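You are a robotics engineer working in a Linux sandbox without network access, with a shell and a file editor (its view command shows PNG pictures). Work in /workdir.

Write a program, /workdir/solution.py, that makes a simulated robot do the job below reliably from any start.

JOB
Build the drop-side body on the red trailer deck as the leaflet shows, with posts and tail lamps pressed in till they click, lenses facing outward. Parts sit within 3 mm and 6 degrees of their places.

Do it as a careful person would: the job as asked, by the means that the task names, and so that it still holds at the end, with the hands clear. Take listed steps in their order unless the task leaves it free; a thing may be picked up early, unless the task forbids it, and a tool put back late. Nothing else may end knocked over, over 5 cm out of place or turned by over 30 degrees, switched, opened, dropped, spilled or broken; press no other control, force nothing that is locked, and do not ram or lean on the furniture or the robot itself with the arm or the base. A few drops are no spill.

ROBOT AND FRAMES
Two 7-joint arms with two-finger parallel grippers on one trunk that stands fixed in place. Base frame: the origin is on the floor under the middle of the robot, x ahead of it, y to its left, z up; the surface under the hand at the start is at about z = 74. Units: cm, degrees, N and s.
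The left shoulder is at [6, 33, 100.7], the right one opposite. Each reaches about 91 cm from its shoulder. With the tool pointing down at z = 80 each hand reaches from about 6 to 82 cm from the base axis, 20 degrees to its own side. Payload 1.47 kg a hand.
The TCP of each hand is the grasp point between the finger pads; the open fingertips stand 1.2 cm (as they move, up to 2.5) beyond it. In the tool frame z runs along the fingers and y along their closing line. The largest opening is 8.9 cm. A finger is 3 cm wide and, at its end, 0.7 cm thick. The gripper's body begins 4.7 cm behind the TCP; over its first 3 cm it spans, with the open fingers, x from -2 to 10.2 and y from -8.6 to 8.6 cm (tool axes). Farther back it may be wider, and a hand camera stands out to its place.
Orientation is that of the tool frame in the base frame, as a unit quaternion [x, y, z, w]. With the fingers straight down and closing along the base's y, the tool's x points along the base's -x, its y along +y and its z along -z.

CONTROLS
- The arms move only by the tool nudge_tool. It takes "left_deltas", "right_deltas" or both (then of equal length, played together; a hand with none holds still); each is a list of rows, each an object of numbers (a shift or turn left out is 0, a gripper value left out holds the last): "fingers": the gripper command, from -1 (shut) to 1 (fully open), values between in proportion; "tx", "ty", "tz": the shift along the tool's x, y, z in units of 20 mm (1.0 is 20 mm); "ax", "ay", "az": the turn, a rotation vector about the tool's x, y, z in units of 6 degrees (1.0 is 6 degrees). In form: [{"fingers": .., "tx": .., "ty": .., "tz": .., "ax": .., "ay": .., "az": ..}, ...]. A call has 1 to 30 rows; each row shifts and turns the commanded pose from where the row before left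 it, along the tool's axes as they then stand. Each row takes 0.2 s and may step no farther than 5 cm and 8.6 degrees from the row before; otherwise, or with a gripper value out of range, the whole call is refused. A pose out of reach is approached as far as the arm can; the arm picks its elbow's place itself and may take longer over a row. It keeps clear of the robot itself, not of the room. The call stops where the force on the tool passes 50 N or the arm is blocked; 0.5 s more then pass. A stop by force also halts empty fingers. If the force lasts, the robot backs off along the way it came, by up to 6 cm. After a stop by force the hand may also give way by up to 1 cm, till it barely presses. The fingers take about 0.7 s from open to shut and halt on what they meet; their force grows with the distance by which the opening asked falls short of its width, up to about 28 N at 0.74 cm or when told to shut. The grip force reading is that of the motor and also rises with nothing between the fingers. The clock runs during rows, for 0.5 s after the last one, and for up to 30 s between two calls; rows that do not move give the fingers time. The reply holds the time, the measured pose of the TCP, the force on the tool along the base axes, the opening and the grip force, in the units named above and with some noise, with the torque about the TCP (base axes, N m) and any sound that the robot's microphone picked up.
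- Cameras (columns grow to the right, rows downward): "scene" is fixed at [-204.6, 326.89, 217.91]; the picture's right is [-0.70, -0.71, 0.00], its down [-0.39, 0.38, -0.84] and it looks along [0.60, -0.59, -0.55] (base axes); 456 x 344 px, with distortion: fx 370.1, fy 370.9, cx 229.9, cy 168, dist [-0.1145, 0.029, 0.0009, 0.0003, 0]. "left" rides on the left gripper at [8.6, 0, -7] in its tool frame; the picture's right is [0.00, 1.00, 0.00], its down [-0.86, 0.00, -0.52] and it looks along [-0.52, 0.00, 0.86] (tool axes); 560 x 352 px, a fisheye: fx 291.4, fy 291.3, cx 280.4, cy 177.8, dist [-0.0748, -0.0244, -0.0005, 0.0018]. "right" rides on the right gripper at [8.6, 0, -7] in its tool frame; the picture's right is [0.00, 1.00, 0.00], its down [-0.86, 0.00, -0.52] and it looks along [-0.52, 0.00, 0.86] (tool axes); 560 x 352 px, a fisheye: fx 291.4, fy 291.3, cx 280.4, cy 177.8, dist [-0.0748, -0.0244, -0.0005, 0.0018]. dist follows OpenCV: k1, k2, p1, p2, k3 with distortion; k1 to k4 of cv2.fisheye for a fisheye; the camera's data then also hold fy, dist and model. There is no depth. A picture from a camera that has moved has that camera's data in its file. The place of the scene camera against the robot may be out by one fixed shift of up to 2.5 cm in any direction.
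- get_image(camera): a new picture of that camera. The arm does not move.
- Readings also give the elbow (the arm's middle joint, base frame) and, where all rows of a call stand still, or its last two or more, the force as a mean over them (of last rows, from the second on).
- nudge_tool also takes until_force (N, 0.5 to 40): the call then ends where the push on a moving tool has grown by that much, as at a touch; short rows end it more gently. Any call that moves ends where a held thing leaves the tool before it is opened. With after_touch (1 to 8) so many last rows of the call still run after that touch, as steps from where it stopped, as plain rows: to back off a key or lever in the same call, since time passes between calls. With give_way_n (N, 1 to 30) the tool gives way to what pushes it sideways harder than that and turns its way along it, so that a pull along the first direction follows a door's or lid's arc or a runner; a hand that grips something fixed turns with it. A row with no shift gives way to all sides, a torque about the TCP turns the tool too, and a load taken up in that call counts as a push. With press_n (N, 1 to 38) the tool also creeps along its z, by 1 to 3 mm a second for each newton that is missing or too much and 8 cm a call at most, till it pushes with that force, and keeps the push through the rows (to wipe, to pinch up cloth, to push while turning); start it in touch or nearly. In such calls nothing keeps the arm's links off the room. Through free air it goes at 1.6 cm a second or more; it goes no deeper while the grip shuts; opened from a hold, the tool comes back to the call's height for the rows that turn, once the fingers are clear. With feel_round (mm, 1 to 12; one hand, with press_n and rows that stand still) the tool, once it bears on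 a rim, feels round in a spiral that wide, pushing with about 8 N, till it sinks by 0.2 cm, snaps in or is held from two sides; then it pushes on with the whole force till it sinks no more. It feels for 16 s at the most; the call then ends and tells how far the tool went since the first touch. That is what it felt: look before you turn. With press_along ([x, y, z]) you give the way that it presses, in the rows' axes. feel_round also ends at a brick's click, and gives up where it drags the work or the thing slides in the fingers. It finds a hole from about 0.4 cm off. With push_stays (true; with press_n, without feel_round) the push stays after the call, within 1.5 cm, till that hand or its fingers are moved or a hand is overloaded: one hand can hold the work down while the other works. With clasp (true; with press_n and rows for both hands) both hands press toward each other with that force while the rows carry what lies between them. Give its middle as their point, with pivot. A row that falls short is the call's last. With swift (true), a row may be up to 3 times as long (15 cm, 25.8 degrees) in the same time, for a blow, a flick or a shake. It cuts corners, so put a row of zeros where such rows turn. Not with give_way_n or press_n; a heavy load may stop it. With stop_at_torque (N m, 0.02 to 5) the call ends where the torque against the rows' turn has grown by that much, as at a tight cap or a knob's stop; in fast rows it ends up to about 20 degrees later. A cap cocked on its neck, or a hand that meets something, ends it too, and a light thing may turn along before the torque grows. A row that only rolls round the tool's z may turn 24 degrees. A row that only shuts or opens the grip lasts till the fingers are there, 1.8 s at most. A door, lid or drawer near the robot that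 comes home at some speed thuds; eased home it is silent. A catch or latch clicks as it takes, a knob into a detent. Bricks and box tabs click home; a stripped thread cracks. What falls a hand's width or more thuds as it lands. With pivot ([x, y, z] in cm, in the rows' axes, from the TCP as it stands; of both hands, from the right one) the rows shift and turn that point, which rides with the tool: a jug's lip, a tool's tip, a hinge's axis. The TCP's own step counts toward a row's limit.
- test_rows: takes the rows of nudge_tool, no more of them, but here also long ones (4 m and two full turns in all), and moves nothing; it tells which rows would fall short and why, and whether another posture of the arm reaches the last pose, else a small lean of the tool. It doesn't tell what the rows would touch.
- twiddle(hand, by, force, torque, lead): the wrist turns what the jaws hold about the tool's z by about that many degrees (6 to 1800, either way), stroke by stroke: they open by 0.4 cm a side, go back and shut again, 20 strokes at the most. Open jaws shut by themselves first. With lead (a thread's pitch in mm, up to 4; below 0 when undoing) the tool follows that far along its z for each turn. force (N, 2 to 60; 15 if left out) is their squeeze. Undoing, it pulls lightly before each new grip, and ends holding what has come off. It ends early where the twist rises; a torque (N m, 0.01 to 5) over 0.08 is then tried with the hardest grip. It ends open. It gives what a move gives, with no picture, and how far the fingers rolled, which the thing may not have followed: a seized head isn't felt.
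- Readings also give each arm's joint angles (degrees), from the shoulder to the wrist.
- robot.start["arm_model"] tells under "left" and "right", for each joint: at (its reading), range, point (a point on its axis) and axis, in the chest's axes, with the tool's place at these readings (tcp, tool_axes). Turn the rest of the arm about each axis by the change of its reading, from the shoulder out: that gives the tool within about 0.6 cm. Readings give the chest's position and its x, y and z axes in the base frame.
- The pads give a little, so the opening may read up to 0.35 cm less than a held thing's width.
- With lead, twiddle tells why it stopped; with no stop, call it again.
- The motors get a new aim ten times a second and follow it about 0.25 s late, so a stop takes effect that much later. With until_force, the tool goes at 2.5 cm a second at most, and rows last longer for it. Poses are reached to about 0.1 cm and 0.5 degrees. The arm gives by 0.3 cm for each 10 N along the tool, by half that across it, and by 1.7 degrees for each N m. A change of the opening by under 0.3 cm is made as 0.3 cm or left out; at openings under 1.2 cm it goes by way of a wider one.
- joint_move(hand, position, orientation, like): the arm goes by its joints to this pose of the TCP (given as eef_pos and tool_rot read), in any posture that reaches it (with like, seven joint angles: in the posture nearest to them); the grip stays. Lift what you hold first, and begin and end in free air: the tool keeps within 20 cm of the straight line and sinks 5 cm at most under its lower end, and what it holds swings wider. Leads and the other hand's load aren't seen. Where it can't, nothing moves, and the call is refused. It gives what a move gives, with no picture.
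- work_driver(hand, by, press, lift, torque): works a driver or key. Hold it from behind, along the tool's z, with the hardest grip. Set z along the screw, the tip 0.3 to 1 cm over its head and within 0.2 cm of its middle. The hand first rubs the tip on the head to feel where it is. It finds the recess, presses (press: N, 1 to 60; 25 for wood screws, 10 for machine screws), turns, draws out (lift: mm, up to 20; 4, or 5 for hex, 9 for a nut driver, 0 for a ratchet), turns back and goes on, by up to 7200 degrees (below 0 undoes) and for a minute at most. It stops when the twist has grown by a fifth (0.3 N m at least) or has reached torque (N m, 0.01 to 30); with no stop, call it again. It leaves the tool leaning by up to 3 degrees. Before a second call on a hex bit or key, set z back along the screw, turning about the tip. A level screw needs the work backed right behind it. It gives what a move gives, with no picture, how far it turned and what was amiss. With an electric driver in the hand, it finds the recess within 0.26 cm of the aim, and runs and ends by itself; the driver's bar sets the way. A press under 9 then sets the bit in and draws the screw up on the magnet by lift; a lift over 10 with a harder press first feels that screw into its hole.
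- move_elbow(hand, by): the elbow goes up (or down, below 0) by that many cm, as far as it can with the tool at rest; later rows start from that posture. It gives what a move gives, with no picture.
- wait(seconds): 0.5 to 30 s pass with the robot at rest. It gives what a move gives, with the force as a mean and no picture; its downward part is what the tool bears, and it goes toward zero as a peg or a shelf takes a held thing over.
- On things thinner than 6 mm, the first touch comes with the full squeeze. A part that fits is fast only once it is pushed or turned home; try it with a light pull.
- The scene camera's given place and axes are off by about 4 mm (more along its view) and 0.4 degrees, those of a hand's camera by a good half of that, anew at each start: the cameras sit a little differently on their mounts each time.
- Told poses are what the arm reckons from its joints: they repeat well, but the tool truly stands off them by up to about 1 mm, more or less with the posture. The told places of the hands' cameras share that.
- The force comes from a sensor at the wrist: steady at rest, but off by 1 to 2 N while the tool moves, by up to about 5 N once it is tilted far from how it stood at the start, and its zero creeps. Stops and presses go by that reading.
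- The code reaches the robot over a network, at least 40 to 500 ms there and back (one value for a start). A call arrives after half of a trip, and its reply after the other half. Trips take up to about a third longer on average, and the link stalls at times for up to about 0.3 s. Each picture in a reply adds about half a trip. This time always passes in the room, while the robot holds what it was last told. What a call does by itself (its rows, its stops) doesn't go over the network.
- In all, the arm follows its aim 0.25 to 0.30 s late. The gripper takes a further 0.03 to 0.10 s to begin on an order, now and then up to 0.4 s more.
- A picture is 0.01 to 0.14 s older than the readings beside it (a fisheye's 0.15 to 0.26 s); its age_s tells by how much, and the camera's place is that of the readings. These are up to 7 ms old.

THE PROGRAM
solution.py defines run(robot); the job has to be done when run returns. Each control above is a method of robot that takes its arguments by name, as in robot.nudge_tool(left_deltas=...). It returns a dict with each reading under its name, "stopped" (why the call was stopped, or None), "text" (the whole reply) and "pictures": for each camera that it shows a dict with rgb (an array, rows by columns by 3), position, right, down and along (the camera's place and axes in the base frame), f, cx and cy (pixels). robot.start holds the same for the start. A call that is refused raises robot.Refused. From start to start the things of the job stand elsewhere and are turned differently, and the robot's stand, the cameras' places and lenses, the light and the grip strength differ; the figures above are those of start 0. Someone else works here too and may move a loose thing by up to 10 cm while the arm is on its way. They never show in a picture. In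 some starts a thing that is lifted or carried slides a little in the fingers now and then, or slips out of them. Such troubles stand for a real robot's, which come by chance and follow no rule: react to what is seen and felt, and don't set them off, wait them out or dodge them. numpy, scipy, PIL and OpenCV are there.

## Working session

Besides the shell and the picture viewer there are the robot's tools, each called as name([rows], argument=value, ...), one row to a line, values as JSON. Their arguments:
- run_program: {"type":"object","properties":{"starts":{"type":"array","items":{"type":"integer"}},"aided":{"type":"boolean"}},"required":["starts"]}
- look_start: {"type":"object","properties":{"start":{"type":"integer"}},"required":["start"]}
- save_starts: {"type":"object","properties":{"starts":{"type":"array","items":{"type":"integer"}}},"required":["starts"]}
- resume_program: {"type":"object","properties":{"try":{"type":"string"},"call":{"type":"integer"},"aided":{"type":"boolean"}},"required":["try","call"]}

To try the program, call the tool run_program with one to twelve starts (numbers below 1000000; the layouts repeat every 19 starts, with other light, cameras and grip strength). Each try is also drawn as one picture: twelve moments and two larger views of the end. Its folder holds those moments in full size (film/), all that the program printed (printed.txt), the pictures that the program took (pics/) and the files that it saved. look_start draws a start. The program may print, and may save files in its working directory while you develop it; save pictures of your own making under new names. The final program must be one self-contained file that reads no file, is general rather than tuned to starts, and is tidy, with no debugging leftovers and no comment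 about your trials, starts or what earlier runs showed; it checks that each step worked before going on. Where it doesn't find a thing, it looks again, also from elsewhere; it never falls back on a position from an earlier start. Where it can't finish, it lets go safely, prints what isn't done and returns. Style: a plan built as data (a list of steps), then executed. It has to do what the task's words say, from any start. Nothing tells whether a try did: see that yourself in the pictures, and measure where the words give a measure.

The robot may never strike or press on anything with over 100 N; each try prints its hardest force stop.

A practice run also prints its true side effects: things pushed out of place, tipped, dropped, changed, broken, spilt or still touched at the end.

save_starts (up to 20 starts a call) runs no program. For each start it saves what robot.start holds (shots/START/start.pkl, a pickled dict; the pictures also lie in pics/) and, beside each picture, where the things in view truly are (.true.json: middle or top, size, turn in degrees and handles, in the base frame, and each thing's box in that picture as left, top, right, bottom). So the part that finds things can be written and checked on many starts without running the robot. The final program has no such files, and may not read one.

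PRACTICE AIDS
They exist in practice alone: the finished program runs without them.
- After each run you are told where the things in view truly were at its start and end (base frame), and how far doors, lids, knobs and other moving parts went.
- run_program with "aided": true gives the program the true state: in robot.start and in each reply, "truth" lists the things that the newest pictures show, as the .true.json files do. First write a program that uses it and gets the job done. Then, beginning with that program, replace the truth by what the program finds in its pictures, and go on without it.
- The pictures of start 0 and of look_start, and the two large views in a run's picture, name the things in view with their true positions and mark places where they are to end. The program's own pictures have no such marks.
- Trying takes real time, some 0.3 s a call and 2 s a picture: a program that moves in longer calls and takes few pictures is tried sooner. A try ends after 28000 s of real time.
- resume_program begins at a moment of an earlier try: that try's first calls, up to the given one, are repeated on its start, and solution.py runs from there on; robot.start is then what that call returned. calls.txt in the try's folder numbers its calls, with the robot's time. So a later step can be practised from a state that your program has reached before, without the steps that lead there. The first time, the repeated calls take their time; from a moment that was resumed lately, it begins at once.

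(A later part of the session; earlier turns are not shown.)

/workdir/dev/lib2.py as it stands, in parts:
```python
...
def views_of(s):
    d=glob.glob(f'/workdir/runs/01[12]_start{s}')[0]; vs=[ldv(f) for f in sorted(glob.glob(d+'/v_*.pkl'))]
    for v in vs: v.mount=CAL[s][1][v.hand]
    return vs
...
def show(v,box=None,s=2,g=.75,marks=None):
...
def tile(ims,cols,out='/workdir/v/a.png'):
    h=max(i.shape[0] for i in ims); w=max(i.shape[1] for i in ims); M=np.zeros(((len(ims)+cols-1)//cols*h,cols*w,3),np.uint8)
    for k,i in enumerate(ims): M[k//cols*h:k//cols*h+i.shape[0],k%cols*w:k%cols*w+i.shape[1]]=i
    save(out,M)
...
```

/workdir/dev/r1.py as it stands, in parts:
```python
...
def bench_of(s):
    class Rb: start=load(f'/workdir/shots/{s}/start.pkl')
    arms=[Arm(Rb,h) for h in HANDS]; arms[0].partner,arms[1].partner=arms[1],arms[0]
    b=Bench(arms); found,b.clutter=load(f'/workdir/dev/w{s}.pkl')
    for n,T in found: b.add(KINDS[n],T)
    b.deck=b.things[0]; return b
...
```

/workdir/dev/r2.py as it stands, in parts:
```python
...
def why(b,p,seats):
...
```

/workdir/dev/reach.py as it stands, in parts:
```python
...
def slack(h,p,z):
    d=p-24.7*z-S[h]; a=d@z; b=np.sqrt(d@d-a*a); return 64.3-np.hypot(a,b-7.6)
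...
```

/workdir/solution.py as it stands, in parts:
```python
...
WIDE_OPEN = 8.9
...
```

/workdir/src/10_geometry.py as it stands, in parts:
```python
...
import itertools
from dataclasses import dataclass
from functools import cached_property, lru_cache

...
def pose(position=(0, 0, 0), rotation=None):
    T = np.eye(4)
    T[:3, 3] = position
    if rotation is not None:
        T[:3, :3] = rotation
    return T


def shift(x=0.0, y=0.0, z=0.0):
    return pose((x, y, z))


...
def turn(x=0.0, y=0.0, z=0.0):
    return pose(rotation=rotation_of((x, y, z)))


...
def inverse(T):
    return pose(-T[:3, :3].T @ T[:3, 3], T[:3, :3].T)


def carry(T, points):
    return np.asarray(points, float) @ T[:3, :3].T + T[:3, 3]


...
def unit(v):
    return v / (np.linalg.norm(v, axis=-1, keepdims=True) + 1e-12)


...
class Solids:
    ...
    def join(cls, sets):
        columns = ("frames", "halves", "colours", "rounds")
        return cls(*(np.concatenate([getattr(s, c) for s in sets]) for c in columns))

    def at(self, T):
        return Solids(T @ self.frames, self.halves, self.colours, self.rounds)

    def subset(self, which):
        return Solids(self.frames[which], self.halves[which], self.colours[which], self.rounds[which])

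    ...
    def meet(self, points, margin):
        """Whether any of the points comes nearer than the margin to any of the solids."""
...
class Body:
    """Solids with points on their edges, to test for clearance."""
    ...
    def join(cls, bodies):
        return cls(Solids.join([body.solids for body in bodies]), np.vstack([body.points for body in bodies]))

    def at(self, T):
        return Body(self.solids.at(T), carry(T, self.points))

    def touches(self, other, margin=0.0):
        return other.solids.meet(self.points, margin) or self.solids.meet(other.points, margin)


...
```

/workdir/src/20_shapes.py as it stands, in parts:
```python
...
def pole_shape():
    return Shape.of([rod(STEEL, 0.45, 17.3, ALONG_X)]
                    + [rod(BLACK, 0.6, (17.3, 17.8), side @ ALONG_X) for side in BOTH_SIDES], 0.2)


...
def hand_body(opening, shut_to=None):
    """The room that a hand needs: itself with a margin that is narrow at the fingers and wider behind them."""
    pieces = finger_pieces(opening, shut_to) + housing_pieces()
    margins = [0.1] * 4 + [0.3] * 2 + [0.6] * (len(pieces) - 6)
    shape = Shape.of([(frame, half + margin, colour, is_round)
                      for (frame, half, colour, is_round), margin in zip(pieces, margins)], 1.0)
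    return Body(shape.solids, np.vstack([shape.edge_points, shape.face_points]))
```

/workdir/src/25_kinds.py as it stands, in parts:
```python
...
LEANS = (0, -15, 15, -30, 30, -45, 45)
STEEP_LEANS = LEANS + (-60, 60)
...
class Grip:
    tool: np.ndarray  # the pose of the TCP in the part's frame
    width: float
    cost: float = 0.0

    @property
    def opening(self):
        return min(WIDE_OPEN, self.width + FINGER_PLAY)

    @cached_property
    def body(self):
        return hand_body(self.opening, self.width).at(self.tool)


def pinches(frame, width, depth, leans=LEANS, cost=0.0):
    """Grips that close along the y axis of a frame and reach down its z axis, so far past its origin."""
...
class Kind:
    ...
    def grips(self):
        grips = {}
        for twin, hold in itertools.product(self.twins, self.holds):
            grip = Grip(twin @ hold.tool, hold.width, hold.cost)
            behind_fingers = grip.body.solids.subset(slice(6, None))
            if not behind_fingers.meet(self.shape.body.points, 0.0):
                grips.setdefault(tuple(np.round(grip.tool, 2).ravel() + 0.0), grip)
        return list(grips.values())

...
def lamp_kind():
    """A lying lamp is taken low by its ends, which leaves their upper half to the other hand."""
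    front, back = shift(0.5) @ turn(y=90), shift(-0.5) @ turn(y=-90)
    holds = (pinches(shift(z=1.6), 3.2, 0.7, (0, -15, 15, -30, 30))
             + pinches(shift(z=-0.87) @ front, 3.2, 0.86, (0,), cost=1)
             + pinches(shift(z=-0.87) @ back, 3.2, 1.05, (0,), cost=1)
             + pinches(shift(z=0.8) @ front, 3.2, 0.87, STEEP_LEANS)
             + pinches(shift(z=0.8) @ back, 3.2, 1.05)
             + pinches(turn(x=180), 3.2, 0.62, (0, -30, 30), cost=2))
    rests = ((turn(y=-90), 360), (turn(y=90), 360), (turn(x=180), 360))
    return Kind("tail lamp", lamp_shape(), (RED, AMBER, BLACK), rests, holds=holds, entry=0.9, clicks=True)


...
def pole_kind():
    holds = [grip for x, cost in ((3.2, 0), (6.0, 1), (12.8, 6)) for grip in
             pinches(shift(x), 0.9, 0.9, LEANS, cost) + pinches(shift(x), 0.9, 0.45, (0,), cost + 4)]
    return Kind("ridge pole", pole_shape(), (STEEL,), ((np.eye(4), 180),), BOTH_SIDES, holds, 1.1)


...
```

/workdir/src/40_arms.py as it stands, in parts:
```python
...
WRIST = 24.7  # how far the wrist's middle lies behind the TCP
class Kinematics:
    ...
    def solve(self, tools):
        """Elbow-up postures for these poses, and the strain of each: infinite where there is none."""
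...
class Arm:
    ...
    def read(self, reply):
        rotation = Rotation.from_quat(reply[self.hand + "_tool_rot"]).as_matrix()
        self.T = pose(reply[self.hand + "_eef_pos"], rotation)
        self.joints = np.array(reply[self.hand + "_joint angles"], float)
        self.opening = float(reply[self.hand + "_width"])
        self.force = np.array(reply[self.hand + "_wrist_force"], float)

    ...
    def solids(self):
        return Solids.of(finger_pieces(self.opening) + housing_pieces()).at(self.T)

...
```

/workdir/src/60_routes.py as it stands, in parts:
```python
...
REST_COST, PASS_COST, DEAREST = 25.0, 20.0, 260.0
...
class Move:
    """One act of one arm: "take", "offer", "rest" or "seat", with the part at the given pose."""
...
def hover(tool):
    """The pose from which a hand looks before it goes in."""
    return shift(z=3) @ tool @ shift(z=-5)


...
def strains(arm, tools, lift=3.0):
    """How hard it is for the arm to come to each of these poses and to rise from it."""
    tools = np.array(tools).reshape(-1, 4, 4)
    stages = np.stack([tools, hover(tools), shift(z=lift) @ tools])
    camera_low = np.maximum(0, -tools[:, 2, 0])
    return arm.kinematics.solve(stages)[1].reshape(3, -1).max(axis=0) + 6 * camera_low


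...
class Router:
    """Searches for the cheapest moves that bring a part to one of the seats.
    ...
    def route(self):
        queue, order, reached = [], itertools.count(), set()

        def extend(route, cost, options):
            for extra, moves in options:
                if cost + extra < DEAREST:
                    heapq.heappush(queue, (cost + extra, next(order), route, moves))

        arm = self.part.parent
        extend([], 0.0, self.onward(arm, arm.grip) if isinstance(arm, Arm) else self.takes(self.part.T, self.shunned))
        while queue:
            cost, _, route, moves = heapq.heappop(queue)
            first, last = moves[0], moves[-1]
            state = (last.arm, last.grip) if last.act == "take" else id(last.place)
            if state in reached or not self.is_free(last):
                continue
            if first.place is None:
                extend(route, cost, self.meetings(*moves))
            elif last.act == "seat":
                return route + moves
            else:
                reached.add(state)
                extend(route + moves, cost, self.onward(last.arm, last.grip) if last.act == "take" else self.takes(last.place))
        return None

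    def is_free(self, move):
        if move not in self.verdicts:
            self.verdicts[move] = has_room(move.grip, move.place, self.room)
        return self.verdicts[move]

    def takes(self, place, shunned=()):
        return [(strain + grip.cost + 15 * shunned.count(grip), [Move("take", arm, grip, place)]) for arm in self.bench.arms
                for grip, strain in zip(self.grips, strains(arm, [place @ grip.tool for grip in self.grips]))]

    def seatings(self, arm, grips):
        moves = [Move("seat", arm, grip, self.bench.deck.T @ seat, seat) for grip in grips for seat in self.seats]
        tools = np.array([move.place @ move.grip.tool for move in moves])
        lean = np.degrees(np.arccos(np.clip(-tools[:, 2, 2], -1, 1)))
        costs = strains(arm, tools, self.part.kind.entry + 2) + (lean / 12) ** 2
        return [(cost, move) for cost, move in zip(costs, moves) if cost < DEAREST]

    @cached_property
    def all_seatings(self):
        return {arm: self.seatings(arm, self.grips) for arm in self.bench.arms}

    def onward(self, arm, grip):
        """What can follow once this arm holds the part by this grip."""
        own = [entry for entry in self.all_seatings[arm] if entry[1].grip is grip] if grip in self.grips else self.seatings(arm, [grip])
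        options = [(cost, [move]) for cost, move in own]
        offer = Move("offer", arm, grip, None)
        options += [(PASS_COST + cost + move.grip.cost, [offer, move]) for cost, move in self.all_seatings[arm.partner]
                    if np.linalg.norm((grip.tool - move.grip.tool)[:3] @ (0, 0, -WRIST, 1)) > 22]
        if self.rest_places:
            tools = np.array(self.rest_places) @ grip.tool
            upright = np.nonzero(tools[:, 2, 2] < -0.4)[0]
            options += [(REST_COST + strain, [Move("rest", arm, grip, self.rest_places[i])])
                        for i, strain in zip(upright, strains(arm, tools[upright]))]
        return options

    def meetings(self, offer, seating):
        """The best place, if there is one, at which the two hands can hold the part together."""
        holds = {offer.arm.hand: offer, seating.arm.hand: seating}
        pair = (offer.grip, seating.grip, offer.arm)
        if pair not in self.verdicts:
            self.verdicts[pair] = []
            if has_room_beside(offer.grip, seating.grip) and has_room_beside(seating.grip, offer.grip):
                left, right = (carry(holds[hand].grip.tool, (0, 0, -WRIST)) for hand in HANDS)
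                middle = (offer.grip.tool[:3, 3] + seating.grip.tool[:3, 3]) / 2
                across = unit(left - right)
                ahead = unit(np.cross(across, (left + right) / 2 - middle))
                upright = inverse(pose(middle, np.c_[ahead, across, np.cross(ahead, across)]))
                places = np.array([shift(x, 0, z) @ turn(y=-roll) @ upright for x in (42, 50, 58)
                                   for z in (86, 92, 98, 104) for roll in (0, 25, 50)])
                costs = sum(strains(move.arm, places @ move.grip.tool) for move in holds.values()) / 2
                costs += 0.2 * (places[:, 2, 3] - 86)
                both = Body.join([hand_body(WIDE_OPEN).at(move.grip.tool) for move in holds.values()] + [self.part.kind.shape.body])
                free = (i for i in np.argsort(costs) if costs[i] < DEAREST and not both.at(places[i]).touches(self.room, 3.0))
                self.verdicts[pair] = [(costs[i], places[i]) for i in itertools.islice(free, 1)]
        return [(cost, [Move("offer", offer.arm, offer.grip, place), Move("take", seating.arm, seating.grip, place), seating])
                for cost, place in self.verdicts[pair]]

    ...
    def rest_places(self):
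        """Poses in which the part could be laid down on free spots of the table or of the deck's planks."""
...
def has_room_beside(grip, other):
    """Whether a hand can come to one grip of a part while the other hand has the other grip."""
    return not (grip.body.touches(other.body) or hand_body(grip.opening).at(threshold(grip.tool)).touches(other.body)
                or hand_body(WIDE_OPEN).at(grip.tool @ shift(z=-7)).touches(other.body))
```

View /workdir/v/a.png

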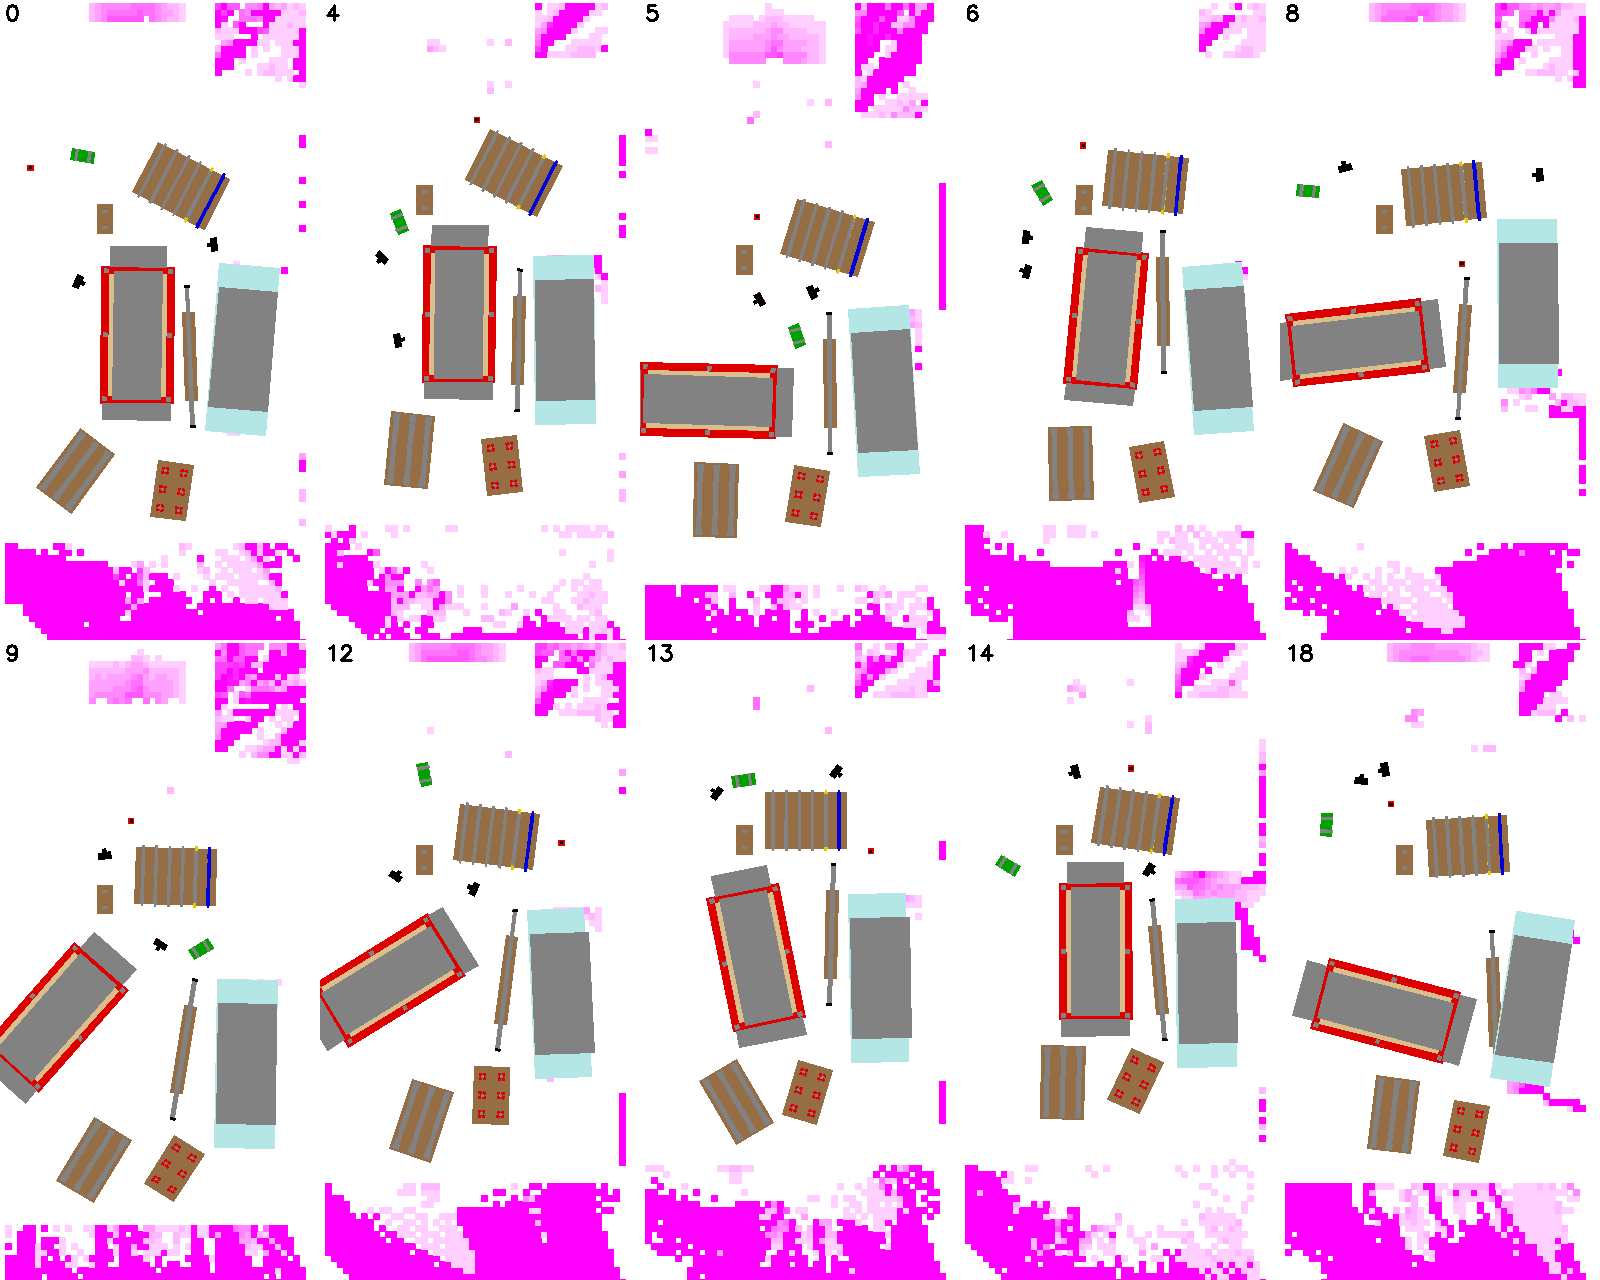

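```bash
cd /workdir && python - <<'E'
p='src/25_kinds.py'; s=open(p).read()
s=s.replace('''    cost: float = 0.0

    @property
    def opening''','''    cost: float = 0.0
    hold: int = -1    # grips that differ only by a symmetry of the part share this number

    @property
    def opening''')
s=s.replace('''        for twin, hold in itertools.product(self.twins, self.holds):
            grip = Grip(twin @ hold.tool, hold.width, hold.cost)
            behind_fingers = grip.body.solids.subset(slice(6, None))
            if not behind_fingers.meet(self.shape.body.points, 0.0):
                grips.setdefault(tuple(np.round(grip.tool, 2).ravel() + 0.0), grip)
''','''        for number, hold in enumerate(self.holds):
            behind_fingers = hold.body.solids.subset(slice(6, None))
            if not behind_fingers.meet(self.shape.body.points, 0.0):
                for tool in (twin @ hold.tool for twin in self.twins):
                    grips.setdefault(tuple(np.round(tool, 2).ravel() + 0.0), Grip(tool, hold.width, hold.cost, number))
''')
s=s.replace('''             + pinches(shift(z=0.8) @ back, 3.2, 1.05)
''','''             + pinches(shift(z=0.35) @ front @ turn(z=90), 2.5, 0.87, STEEP_LEANS, cost=3)
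             + pinches(shift(z=0.8) @ back, 3.2, 1.05)
''')
s=s.replace('''    holds = [grip for x, cost in ((3.2, 0), (6.0, 1), (12.8, 6)) for grip in
             pinches(shift(x), 0.9, 0.9, LEANS, cost) + pinches(shift(x), 0.9, 0.45, (0,), cost + 4)]
    return Kind("ridge pole", pole_shape(), (STEEL,), ((np.eye(4), 180),), BOTH_SIDES, holds, 1.1)''','''    holds = [grip for x, cost in ((3.2, 0), (6.0, 1), (12.8, 6)) for grip in
             pinches(shift(x), 0.9, 0.9, (0, -20, 20, -40, 40), cost) + pinches(shift(x), 0.9, 0.35, (0,), cost + 4)]
    twins = [side @ turn(x=roll) for side in BOTH_SIDES for roll in range(0, 360, 20)]
    return Kind("ridge pole", pole_shape(), (STEEL,), ((np.eye(4), 180),), twins, holds, 1.1)''')
open(p,'w').write(s)
p='src/60_routes.py'; s=open(p).read()
s=s.replace("return shift(z=3) @ tool @ shift(z=-5)","return shift(-2, 0, 3) @ tool @ shift(z=-5)")
s=s.replace('''    stages = np.stack([tools, hover(tools), shift(z=lift) @ tools])
    camera_low = np.maximum(0, -tools[:, 2, 0])
    return arm.kinematics.solve(stages)[1].reshape(3, -1).max(axis=0) + 6 * camera_low
''','''    costs, downward = np.full(len(tools), np.inf), tools[:, 2, 2] < 0.1
    tools = tools[downward]
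    stages = np.stack([tools, hover(tools), shift(z=lift) @ tools])
    camera_low = np.maximum(0, -tools[:, 2, 0])
    costs[downward] = arm.kinematics.solve(stages)[1].reshape(3, -1).max(axis=0) + 6 * camera_low
    return costs
''')
i=s.index("    def seatings(self"); j=s.index("    def meetings(self")
s=s[:i]+'''    @cached_property
    def seatings(self):
        """For each arm and hold: the ways to seat the part, with their costs."""
        seatings = defaultdict(list)
        for arm, seat in itertools.product(self.bench.arms, self.seats):
            place = self.bench.deck.T @ seat
            tools = place @ np.array([grip.tool for grip in self.grips])
            lean = np.degrees(np.arccos(np.clip(-tools[:, 2, 2], -1, 1)))
            for grip, cost in zip(self.grips, strains(arm, tools, self.part.kind.entry + 2) + (lean / 12) ** 2):
                if cost < DEAREST:
                    seatings[arm, grip.hold].append((cost, Move("seat", arm, grip, place, seat)))
        return seatings

    def best_seating(self, arm, grip):
        """The cheapest way to seat the part from this grip: a list of one or none."""
        options = sorted(self.seatings[arm, grip.hold], key=lambda option: option[0])
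        return list(itertools.islice((option for option in options if self.is_free(option[1])), 1))

    def onward(self, arm, grip):
        """What can follow once this arm holds the part by this grip."""
        options = [(cost, [move]) for cost, move in self.best_seating(arm, grip)]
        options += [(PASS_COST + cost + other.cost, [Move("offer", arm, grip, None), Move("take", arm.partner, other, None), move])
                    for other in self.grips if np.linalg.norm((grip.tool - other.tool)[:3] @ (0, 0, -WRIST, 1)) > 22
                    for cost, move in self.best_seating(arm.partner, other)]
        tools = np.array(self.rest_places).reshape(-1, 4, 4) @ grip.tool
        return options + [(REST_COST + strain, [Move("rest", arm, grip, place)])
                          for place, strain in zip(self.rest_places, strains(arm, tools))]

'''+s[j:]
i=s.index("    def meetings(self"); j=s.index("    @cached_property\n    def rest_places")
s=s[:i]+'''    def meetings(self, offer, take, seating):
        """These moves at the best place where both hands can hold the part, with the cost: a list of one or none."""
        if not (has_room_beside(offer.grip, take.grip) and has_room_beside(take.grip, offer.grip)):
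            return []
        left, right = (carry(move.grip.tool, (0, 0, -WRIST)) for move in sorted((offer, take), key=lambda move: move.arm.hand))
        middle, across = (offer.grip.tool[:3, 3] + take.grip.tool[:3, 3]) / 2, unit(left - right)
        ahead = unit(np.cross(across, (left + right) / 2 - middle))
        upright = inverse(pose(middle, np.c_[ahead, across, np.cross(ahead, across)]))
        places = np.array([shift(x, 0, z) @ turn(y=-roll) @ upright
                           for x in (42, 50, 58) for z in (86, 92, 98, 104) for roll in (0, 25, 50)])
        costs = sum(strains(move.arm, places @ move.grip.tool) for move in (offer, take)) / 2 + 0.2 * (places[:, 2, 3] - 86)
        both = Body.join([self.part.kind.shape.body] + [hand_body(WIDE_OPEN).at(move.grip.tool) for move in (offer, take)])
        for i in np.argsort(costs):
            if costs[i] < DEAREST and not both.at(places[i]).touches(self.room, 3.0):
                return [(costs[i], [replace(offer, place=places[i]), replace(take, place=places[i]), seating])]
        return []

'''+s[j:]
s=s.replace('''state = (last.arm, last.grip) if last.act == "take" else id(last.place)''','''state = (last.arm, last.grip.hold) if last.act == "take" else id(last.place)''')
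s=s.replace('''        tools = np.array(self.rest_places).reshape(-1, 4, 4) @ grip.tool
        return options + [(REST_COST + strain, [Move("rest", arm, grip, place)])
                          for place, strain in zip(self.rest_places, strains(arm, tools))]
''','''        rests = [Move("rest", arm, twin, place) for twin in self.grips if twin.hold == grip.hold for place in self.rest_places]
        return options + [(REST_COST + strain, [move])
                          for move, strain in zip(rests, strains(arm, [move.place @ move.grip.tool for move in rests]))]
''')
open(p,'w').write(s)
p='src/10_geometry.py'; s=open(p).read()
s=s.replace("from dataclasses import dataclass\n","from collections import defaultdict\nfrom dataclasses import dataclass, replace\n")
open(p,'w').write(s)
E
cd dev; export OMP_NUM_THREADS=1; (timeout 550 python r1.py 0 1 2 3 4 5 6 7 8 9 > /tmp/a.txt 2>&1 &  timeout 550 python r1.py 10 11 12 13 14 15 16 17 18 > /tmp/b.txt 2>&1; wait); cat /tmp/a.txt /tmp/b.txt | sed -E 's/t([LR])([0-9]+)-s\1\2\b/\1\2/g; s/([LR])0\b/\1/g; s/-oL4.-tR4.-/~/g; s/-oR4.-tL4.-/~/g; s/\| (post|roof)( R[0-9]*)+ \|/|/g'
```

```text
 0 | tail tL~sR NONE@81,17 | fire L15 | tool L15 | side L L L15 L45 | tail L30 | head tL15(13)-sL15 | ridg tR40(10)-sR40 5s
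 1 | tail tL~sR tL~sR | fire L15 | tool R | side L L L15 L45 | tail L45 | head tL45(15)-sL45(9) | ridg R20 4s
 2 | tail tL~sR tL~sR | fire L15 | tool R30 | side L L L L | tail tL15(10)-sL15 | head NONE@81,37 | ridg tL20-sL 3s
 3 | tail tL~sR tL~sR | fire L | tool L15 | side L L L L | tail L15 | head tL15(12)-sL15 | ridg tR20-sR 3s
 4 | tail tL~sR tL~sR | fire L | tool L | side L L L15 L30 | tail L30 | head tL45(9)-oL34-tR26-sR15 | ridg tR40(11)-sR40 5s
 5 | tail tL~sR tL15-rL15-tL~sR | fire L | tool L15 | side L L L15 tR60~sL30 | tail tR60(15)~sL30 | head NONE@83,16 | ridg tR20-sR 5s
 6 | tail tL~sR tL~sR | fire L | tool L | side L L L30 tL15-oL20-tR25-sR30 | tail NONE@79,32 | head NONE@83,32 | ridg NONE@79,3 5s
 7 | tail tL~sR NONE@80,40 | fire L15 | tool L | side L L L L | tail L15 | head tL(14)-sL | ridg R 3s
 8 | tail tL~sR NONE@92,34 | fire L15 | tool R15 | side L L L L | tail L15 | head tL(13)-sL | ridg R 3s
 9 | tail tL-oL49-tR56-sR15 tR~sL | fire L | tool L30 | post R R R15 R R15 R15(11) | side L L L L15 | tail tL15(13)-sL15 | head NONE@80,19 | ridg R 4s
10 | tail tL~sR tL~sR | fire L15 | tool R | side L L15 L15 L45 | tail tL45-oL34-tR26-sR15 | head L15 | ridg R 5s
11 | tail tR-oR49-tL56-sL15 tL~sR | fire R15 | tool L | side L L L15 L30 | tail tL45(15)-sL45 | head NONE@86,32 | ridg tL20-sL 4s
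12 | tail tR~sL tL-rL-tL~sR | fire tL30(13)-sL30 | tool L | side L L L L | tail tL(12)-sL | head NONE@80,28 | ridg tR20-sR 4s
13 | tail tL~sR tL15-rL15-tL~sR | fire L30 | tool L | side L L L L15 | tail L15 | head NONE@78,33 | ridg tL20-sL 4s
14 | tail tL~sR NONE@76,20 | fire L | tool L15 | side L L L L30 | tail L15 | head NONE@80,32 | ridg tR44-sR40 3s
15 | tail tL-oL49-tR56-sR15 tL-oL49-tR56-sR15 | fire L | tool L15 | side L L L L | tail L15 | head tL30(17)-sL30 | roof R R R15(9) | ridg tR20-sR 4s
16 | tail tR~sL NONE@78,14 | fire L | tool L | side L L L L | tail L15 | head NONE@78,27 | ridg tR20-sR 3s
17 | tail tL-oL49-tR56-sR15 tL-oL65-tR69-sR15(13) | fire R | tool R | side L L L15 L45 | tail L15 | head tL45(14)-sL45 | ridg R 6s
18 | tail tL~sR tL-oL49-tR56-sR15 | fire L | tool L15 | post R R R NONE@76,-50 R15 R15 | side tL1-sL tL1-sL L15 L30 | tail NONE@80,27 | head NONE@83,27 | ridg tR44-sR20 3s
```

```bash
cd /workdir/dev && cat > r3.py <<'E'
from r2 import *
ims=[]
for s,c in ((0,(81,17)),(7,(80,40)),(8,(92,34)),(14,(76,20)),(16,(78,14)),(13,(78,45)),(6,(79,3)),(18,(76,-50))):
    b=bench_of(s); p=min([t for t in b.things if t.kind.holds],key=lambda t:np.linalg.norm(t.T[:2,3]-c))
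    print(s,p.kind.name,why(b,p,None)[:420])
    ppc=9; im=np.full((44*ppc,44*ppc,3),255,np.uint8); o=np.array(c)+(-28,22)
    def poly(f,h,cc):
        P=carry(f,np.array(list(itertools.product((-1,1),repeat=3)))*h); q=np.c_[(P[:,0]-o[0])*ppc,(o[1]-P[:,1])*ppc].astype(np.int32); cv2.fillConvexPoly(im,cv2.convexHull(q),cc)
    for f,h,_,_ in b.clutter: v=int(max(0,230-2*h[2]*12)); poly(f,h,(255,v,255))
    for t in b.things:
        S=t.kind.shape.solids.at(t.T)
        for f,h,cc in zip(S.frames,S.halves,S.colours): poly(f,h,{WOOD:(220,190,140),BROWN:(150,110,70),RED:(220,0,0),YELLOW:(230,200,0),GREEN:(0,160,0),BLUE:(0,0,220),WHITE:(180,230,230),BLACK:(0,0,0)}.get(cc,(130,130,130)))
    sh=np.array([6,33 if c[1]>0 else -33]); d=unit(sh-np.array(c))*10
    cv2.line(im,(28*ppc,22*ppc),(int((28+d[0])*ppc),int((22-d[1])*ppc)),(0,200,0),1)
    cv2.putText(im,str(s),(5,20),0,.7,(0,0,0),2); ims.append(im)
tile(ims,4)
E
OMP_NUM_THREADS=1 python r3.py
```

```text
0 tail lamp  left:{'headboa': 2, 'TAB+headboa': 1, 'TAB+deck+headboa': 1, 'TAB+headboa+tailgat': 1, 'TAB+deck+headboa+tailgat': 3, 'TAB+deck+headboa+panel c+tailgat': 2, 'TAB+deck+lamp bl+panel c+tail la+tailgat': 1}
7 tail lamp  left:{'TAB+headboa+lamp bl+panel c+side pa+tailgat': 1, 'TAB+headboa+panel c+side pa+tailgat': 7, 'free': 2, 'TAB+headboa+side pa+tailgat': 2, 'TAB+headboa': 1, 'TAB': 6}
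8 tail lamp unreachable
14 tail lamp  left:{'TAB+deck+lamp bl+panel c+side pa+tailgat': 4, 'TAB+deck+panel c+side pa+tailgat': 4, 'deck+headboa+tailgat': 2, 'CLUT+deck+headboa+tailgat': 2, 'TAB+deck+headboa+side pa+tailgat': 1, 'TAB+deck+headboa+tailgat': 1, 'TAB+deck+side pa+tailgat': 1, 'CLUT': 4, 'TAB+deck': 3, 'TAB': 1, 'TAB+deck+ridge p': 2} right:{'TAB+deck+ridge p': 2}
16 tail lamp  left:{'CLUT+TAB+fire ex+headboa+panel c+side pa+tailgat': 2, 'TAB+fire ex+headboa+panel c+side pa+tailgat': 2, 'TAB+headboa+panel c+side pa+tailgat': 5, 'headboa': 3, 'free': 1, 'TAB+headboa+side pa+tailgat': 2, 'TAB+headboa': 1, 'TAB': 3, 'TAB+deck': 3} right:{'TAB+deck': 3, 'TAB': 1}
13 tail lamp  left:{'CLUT+TAB': 7, 'tailgat': 2, 'free': 4, 'TAB': 2, 'CLUT': 1, 'headboa+side pa+tailgat': 1, 'headboa': 1, 'TAB+headboa+panel c+side pa+tailgat': 2, 'TAB+headboa+side pa+tailgat': 1, 'headboa+panel c+side pa+tailgat': 1}
6 ridge pole  left:{'TAB+deck': 46, 'deck': 67, 'free': 20, 'TAB+deck+toolbox': 1, 'TAB+deck+lamp bl+toolbox': 1, 'TAB+deck+panel c+side pa': 2, 'pole re': 2, 'TAB+deck+lamp bl+panel c+side pa': 1, 'TAB+deck+pole re+side pa': 1, 'TAB+deck+lamp bl+panel c+side pa+tailgat': 1, 'TAB+deck+panel c+pole re+side pa+tailgat': 1, 'deck+panel c+pole re+side pa+tailgat': 1, 'deck+side pa+tailgat': 1} right:{'TAB+deck': 42, 'deck': 59, 'free
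18 post  right:{'CLUT': 2}
```

View /workdir/v/a.png

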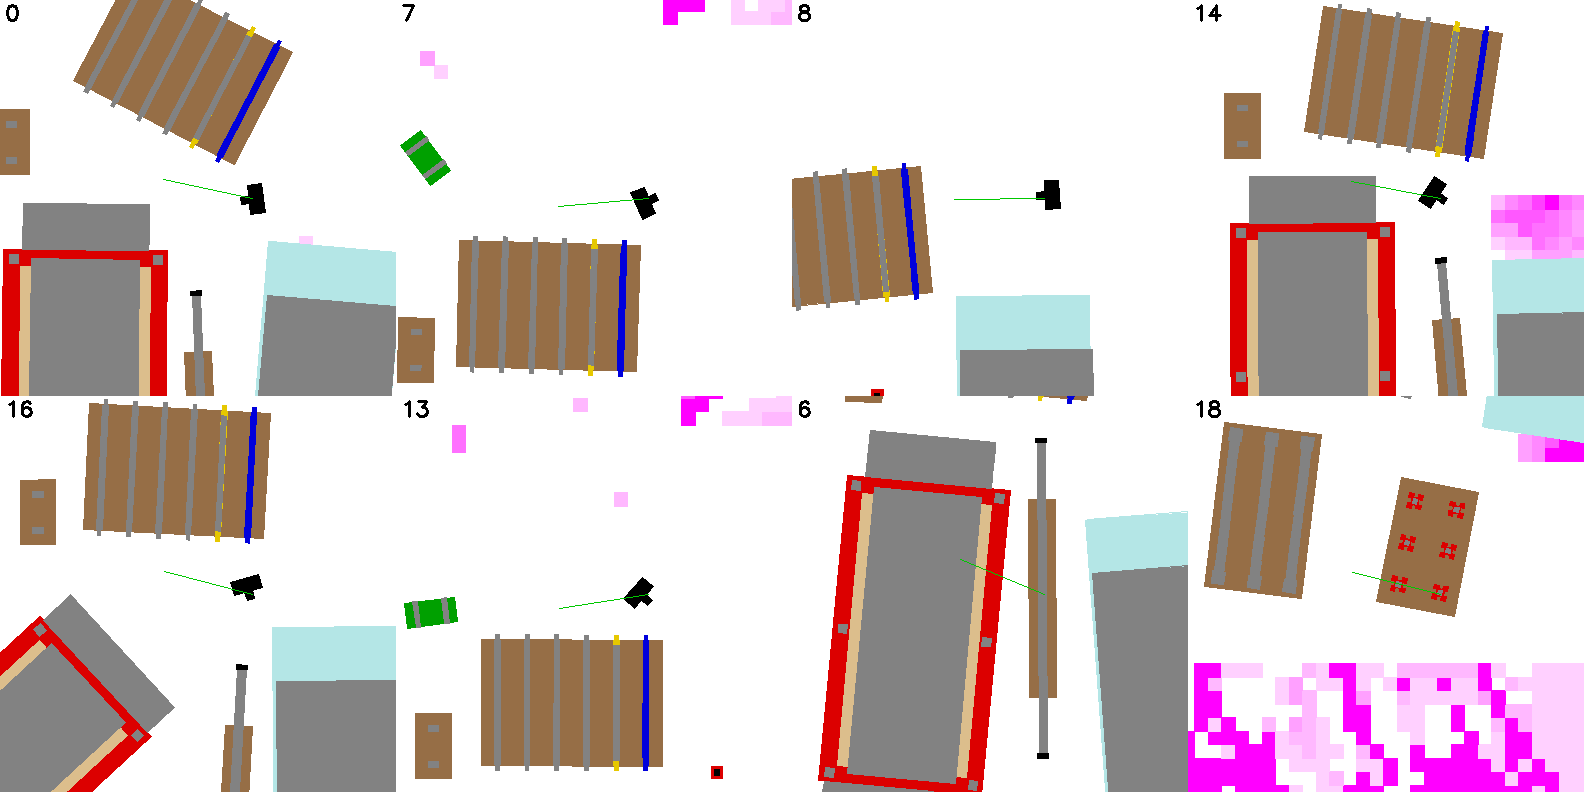

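```bash
cd /workdir/dev && cat > r4.py <<'E'
from r2 import *
b=bench_of(8); p=min([t for t in b.things if t.kind is LAMP],key=lambda t:-t.T[0,3]); L=b.arms[0]; K=L.kinematics
print(K.limits.T, p.T)
for g in LAMP.grips:
    t=p.T@g.tool; sl=K.slack(np.array([t,hover(t),shift(z=3)@t]))
    if sl[0]>-2: q,st=K.solve(np.array([t,hover(t),shift(z=3)@t])); print(g.width,t[:3,2],t[:3,0],sl,st,q[0])
b=bench_of(7); p=min([t for t in b.things if t.kind is LAMP],key=lambda t:-t.T[0,3]); R=Router(b,p,PLAN[0].seats)
for c,m in R.takes(p.T):
    if c<300 and R.is_free(m[0]):
        print(c,(m[0].place@m[0].grip.tool)[:3,2],len(R.rest_places),R.rest_places[0][:3,3])
        o=[(round(c),m[-1].act,R.is_free(m[-1])) for c,m in R.onward(m[0].arm,m[0].grip) if c<300]; print(len(o),[x for x in o if x[1]=='rest'][:12])
E
OMP_NUM_THREADS=1 python r4.py; grep -h -i -A3 "test_rows\|reach" /workdir/runs/00[34]_start3/printed.txt | head -30 | cut -c1-250; cat reach.py | head -40
```

```text
[[-175. -116. -175.   -3. -175.  -95. -175.]
 [ 175.  118.  175.  181.  175.  178.  175.]] [[ 0.    0.06  1.   92.09]
 [ 0.   -1.    0.06 34.3 ]
 [ 1.    0.   -0.   74.5 ]
 [ 0.    0.    0.    1.  ]]
3.2 [ 0.71  0.04 -0.71] [0.71 0.04 0.71] [0.31 6.68 0.78] [  inf   inf 24.66] [0. 0. 0. 0. 0. 0. 0.]
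3.2 [ 0.71  0.04 -0.71] [-0.71 -0.04 -0.71] [0.31 6.68 0.78] [inf inf inf] [0. 0. 0. 0. 0. 0. 0.]
3.2 [ 0.86  0.05 -0.5 ] [0.5  0.03 0.87] [1.74 9.27 2.54] [inf inf inf] [  3.97  83.7    0.    44.81  36.7  -10.4  -32.61]
3.2 [ 0.86  0.05 -0.5 ] [-0.5  -0.03 -0.87] [1.74 9.27 2.54] [inf inf inf] [  3.98  83.7    0.    44.81  36.72 -10.4  147.38]
3.2 [ 1.    0.06 -0.  ] [-0. -0. -1.] [2.37 9.93 3.2 ] [inf inf inf] [  0.88 113.16   0.    24.     5.84 -41.79 175.81]
3.2 [ 1.    0.06 -0.  ] [0. 0. 1.] [2.37 9.93 3.2 ] [inf inf inf] [  0.87 113.16   0.    24.     5.82 -41.8   -4.18]
3.2 [ 0.86  0.05 -0.5 ] [-0.5  -0.03 -0.87] [ 2.65 10.34  3.57] [inf inf inf] [  1.89  81.46   0.    55.08  15.49 -17.02 167.76]
3.2 [ 0.86  0.05 -0.5 ] [0.5  0.03 0.87] [ 2.65 10.34  3.57] [inf inf inf] [  1.88  81.45   0.    55.09  15.45 -17.02 -12.21]
8.462549932650681 [ 0.24  0.11 -0.97] 72 [45.84 -5.88 79.08]
34 [(29, 'rest', False), (27, 'rest', False), (27, 'rest', False), (27, 'rest', False), (27, 'rest', False), (27, 'rest', False), (27, 'rest', False), (27, 'rest', False), (27, 'rest', False), (29, 'rest', False), (40, 'rest', False), (41, 'rest', False)]
0.6944444444444445 [ 0.24  0.11 -0.97] 72 [45.84 -5.88 79.08]
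31 [(27, 'rest', False), (25, 'rest', False), (25, 'rest', False), (25, 'rest', False), (25, 'rest', False), (25, 'rest', False), (25, 'rest', False), (27, 'rest', False), (32, 'rest', False), (33, 'rest', False), (26, 'rest', False), (25, 'rest', False)]
import json,numpy as np,sys
sys.path.insert(0,'dev')
from und import axes
S={'L':np.array([6,33,100.7]),'R':np.array([6,-33,100.7])}
def slack(h,p,z):
    d=p-24.7*z-S[h]; a=d@z; b=np.sqrt(d@d-a*a); return 64.3-np.hypot(a,b-7.6)
def mint(h,p,t):
    for a in range(0,91,5):
        for sg in (1,-1):
            z=np.cos(np.radians(a))*np.array([0,0,-1.])+sg*np.sin(np.radians(a))*t
            if slack(h,p,z)>0: return a
    return 99
def oop(h,p,t):
    n=np.cross(t,[0,0,1.]); n*=np.sign(n@(p-S[h]))
    for o in range(0,40,2):
        for a in range(0,50,5):
          for sg in (1,-1):
            z=np.cos(np.radians(a))*np.array([0,0,-1.])+sg*np.sin(np.radians(a))*t
            z=np.cos(np.radians(o))*z+np.sin(np.radians(o))*n
            if slack(h,p,z)>0: return o,a
for s in range(19):
    T={}
    for c in ('scene','left','right'):
        for t in json.load(open(f'shots/{s}/pics/000_{c}.true.json'))['things']: T.setdefault(t['name'],[]).append(t)
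    d=T['trailer deck'][0]; u,v=axes(d['yaw']); o=np.array(d['centre'][:2]+[0])+0.5*u
    P=lambda a,b,z:o+a*u+b*v+[0,0,z]
    posts=[min(mint('R',P(a,b,85),u),mint('R',P(a,b,85),v)) for a in(-16,0,16) for b in(-8,8)]
    pan=[(mint('L',P(a,b,84.5),t),mint('R',P(a,b,84.5),t)) for a,b,t in((-8,-8,u),(-8,8,u),(8,-8,u),(8,8,u),(-16,0,v),(16,0,v))]
    bows=[mint('R',P(a,0,91),v) for a in(-16,0,16)]
    hb=T['headboard'][0]; tg=T['striped tailgate'][0]; t=axes(hb['yaw'])[0]
    pl=T['ridge pole'][0]; tp=axes(pl['yaw'])[0]
    print(s,'postR',posts,'pan',' '.join('%d/%d'%x for x in pan),'bow',bows,'hb',oop('L',np.array(hb['centre'][:2]+[82.5]),t),'tg',oop('L',np.array(tg['centre'][:2]+[80.5]),t),'pole',oop('R',np.array(pl['centre'][:2]+[79]),tp))
```

```bash
cd /workdir/dev && cat > r5.py <<'E'
from r2 import *
ims=[]
for s in (18,4):
    vs=views_of(s); b=bench_of(s)
    for v in vs:
        if v.name in('svright1','startright'):
            P=np.array([(x,y,74) for x in range(30,104,2) for y in (-50,-60,-70)],float)
            ims.append(show(v,s=1.4,marks=[(P,(255,0,255)),(P+(.2,0,0),(255,0,255)),(P+(0,.2,0),(255,0,255))]))
tile(ims,2)
E
OMP_NUM_THREADS=1 python r5.py
```

```text
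(no output)
```

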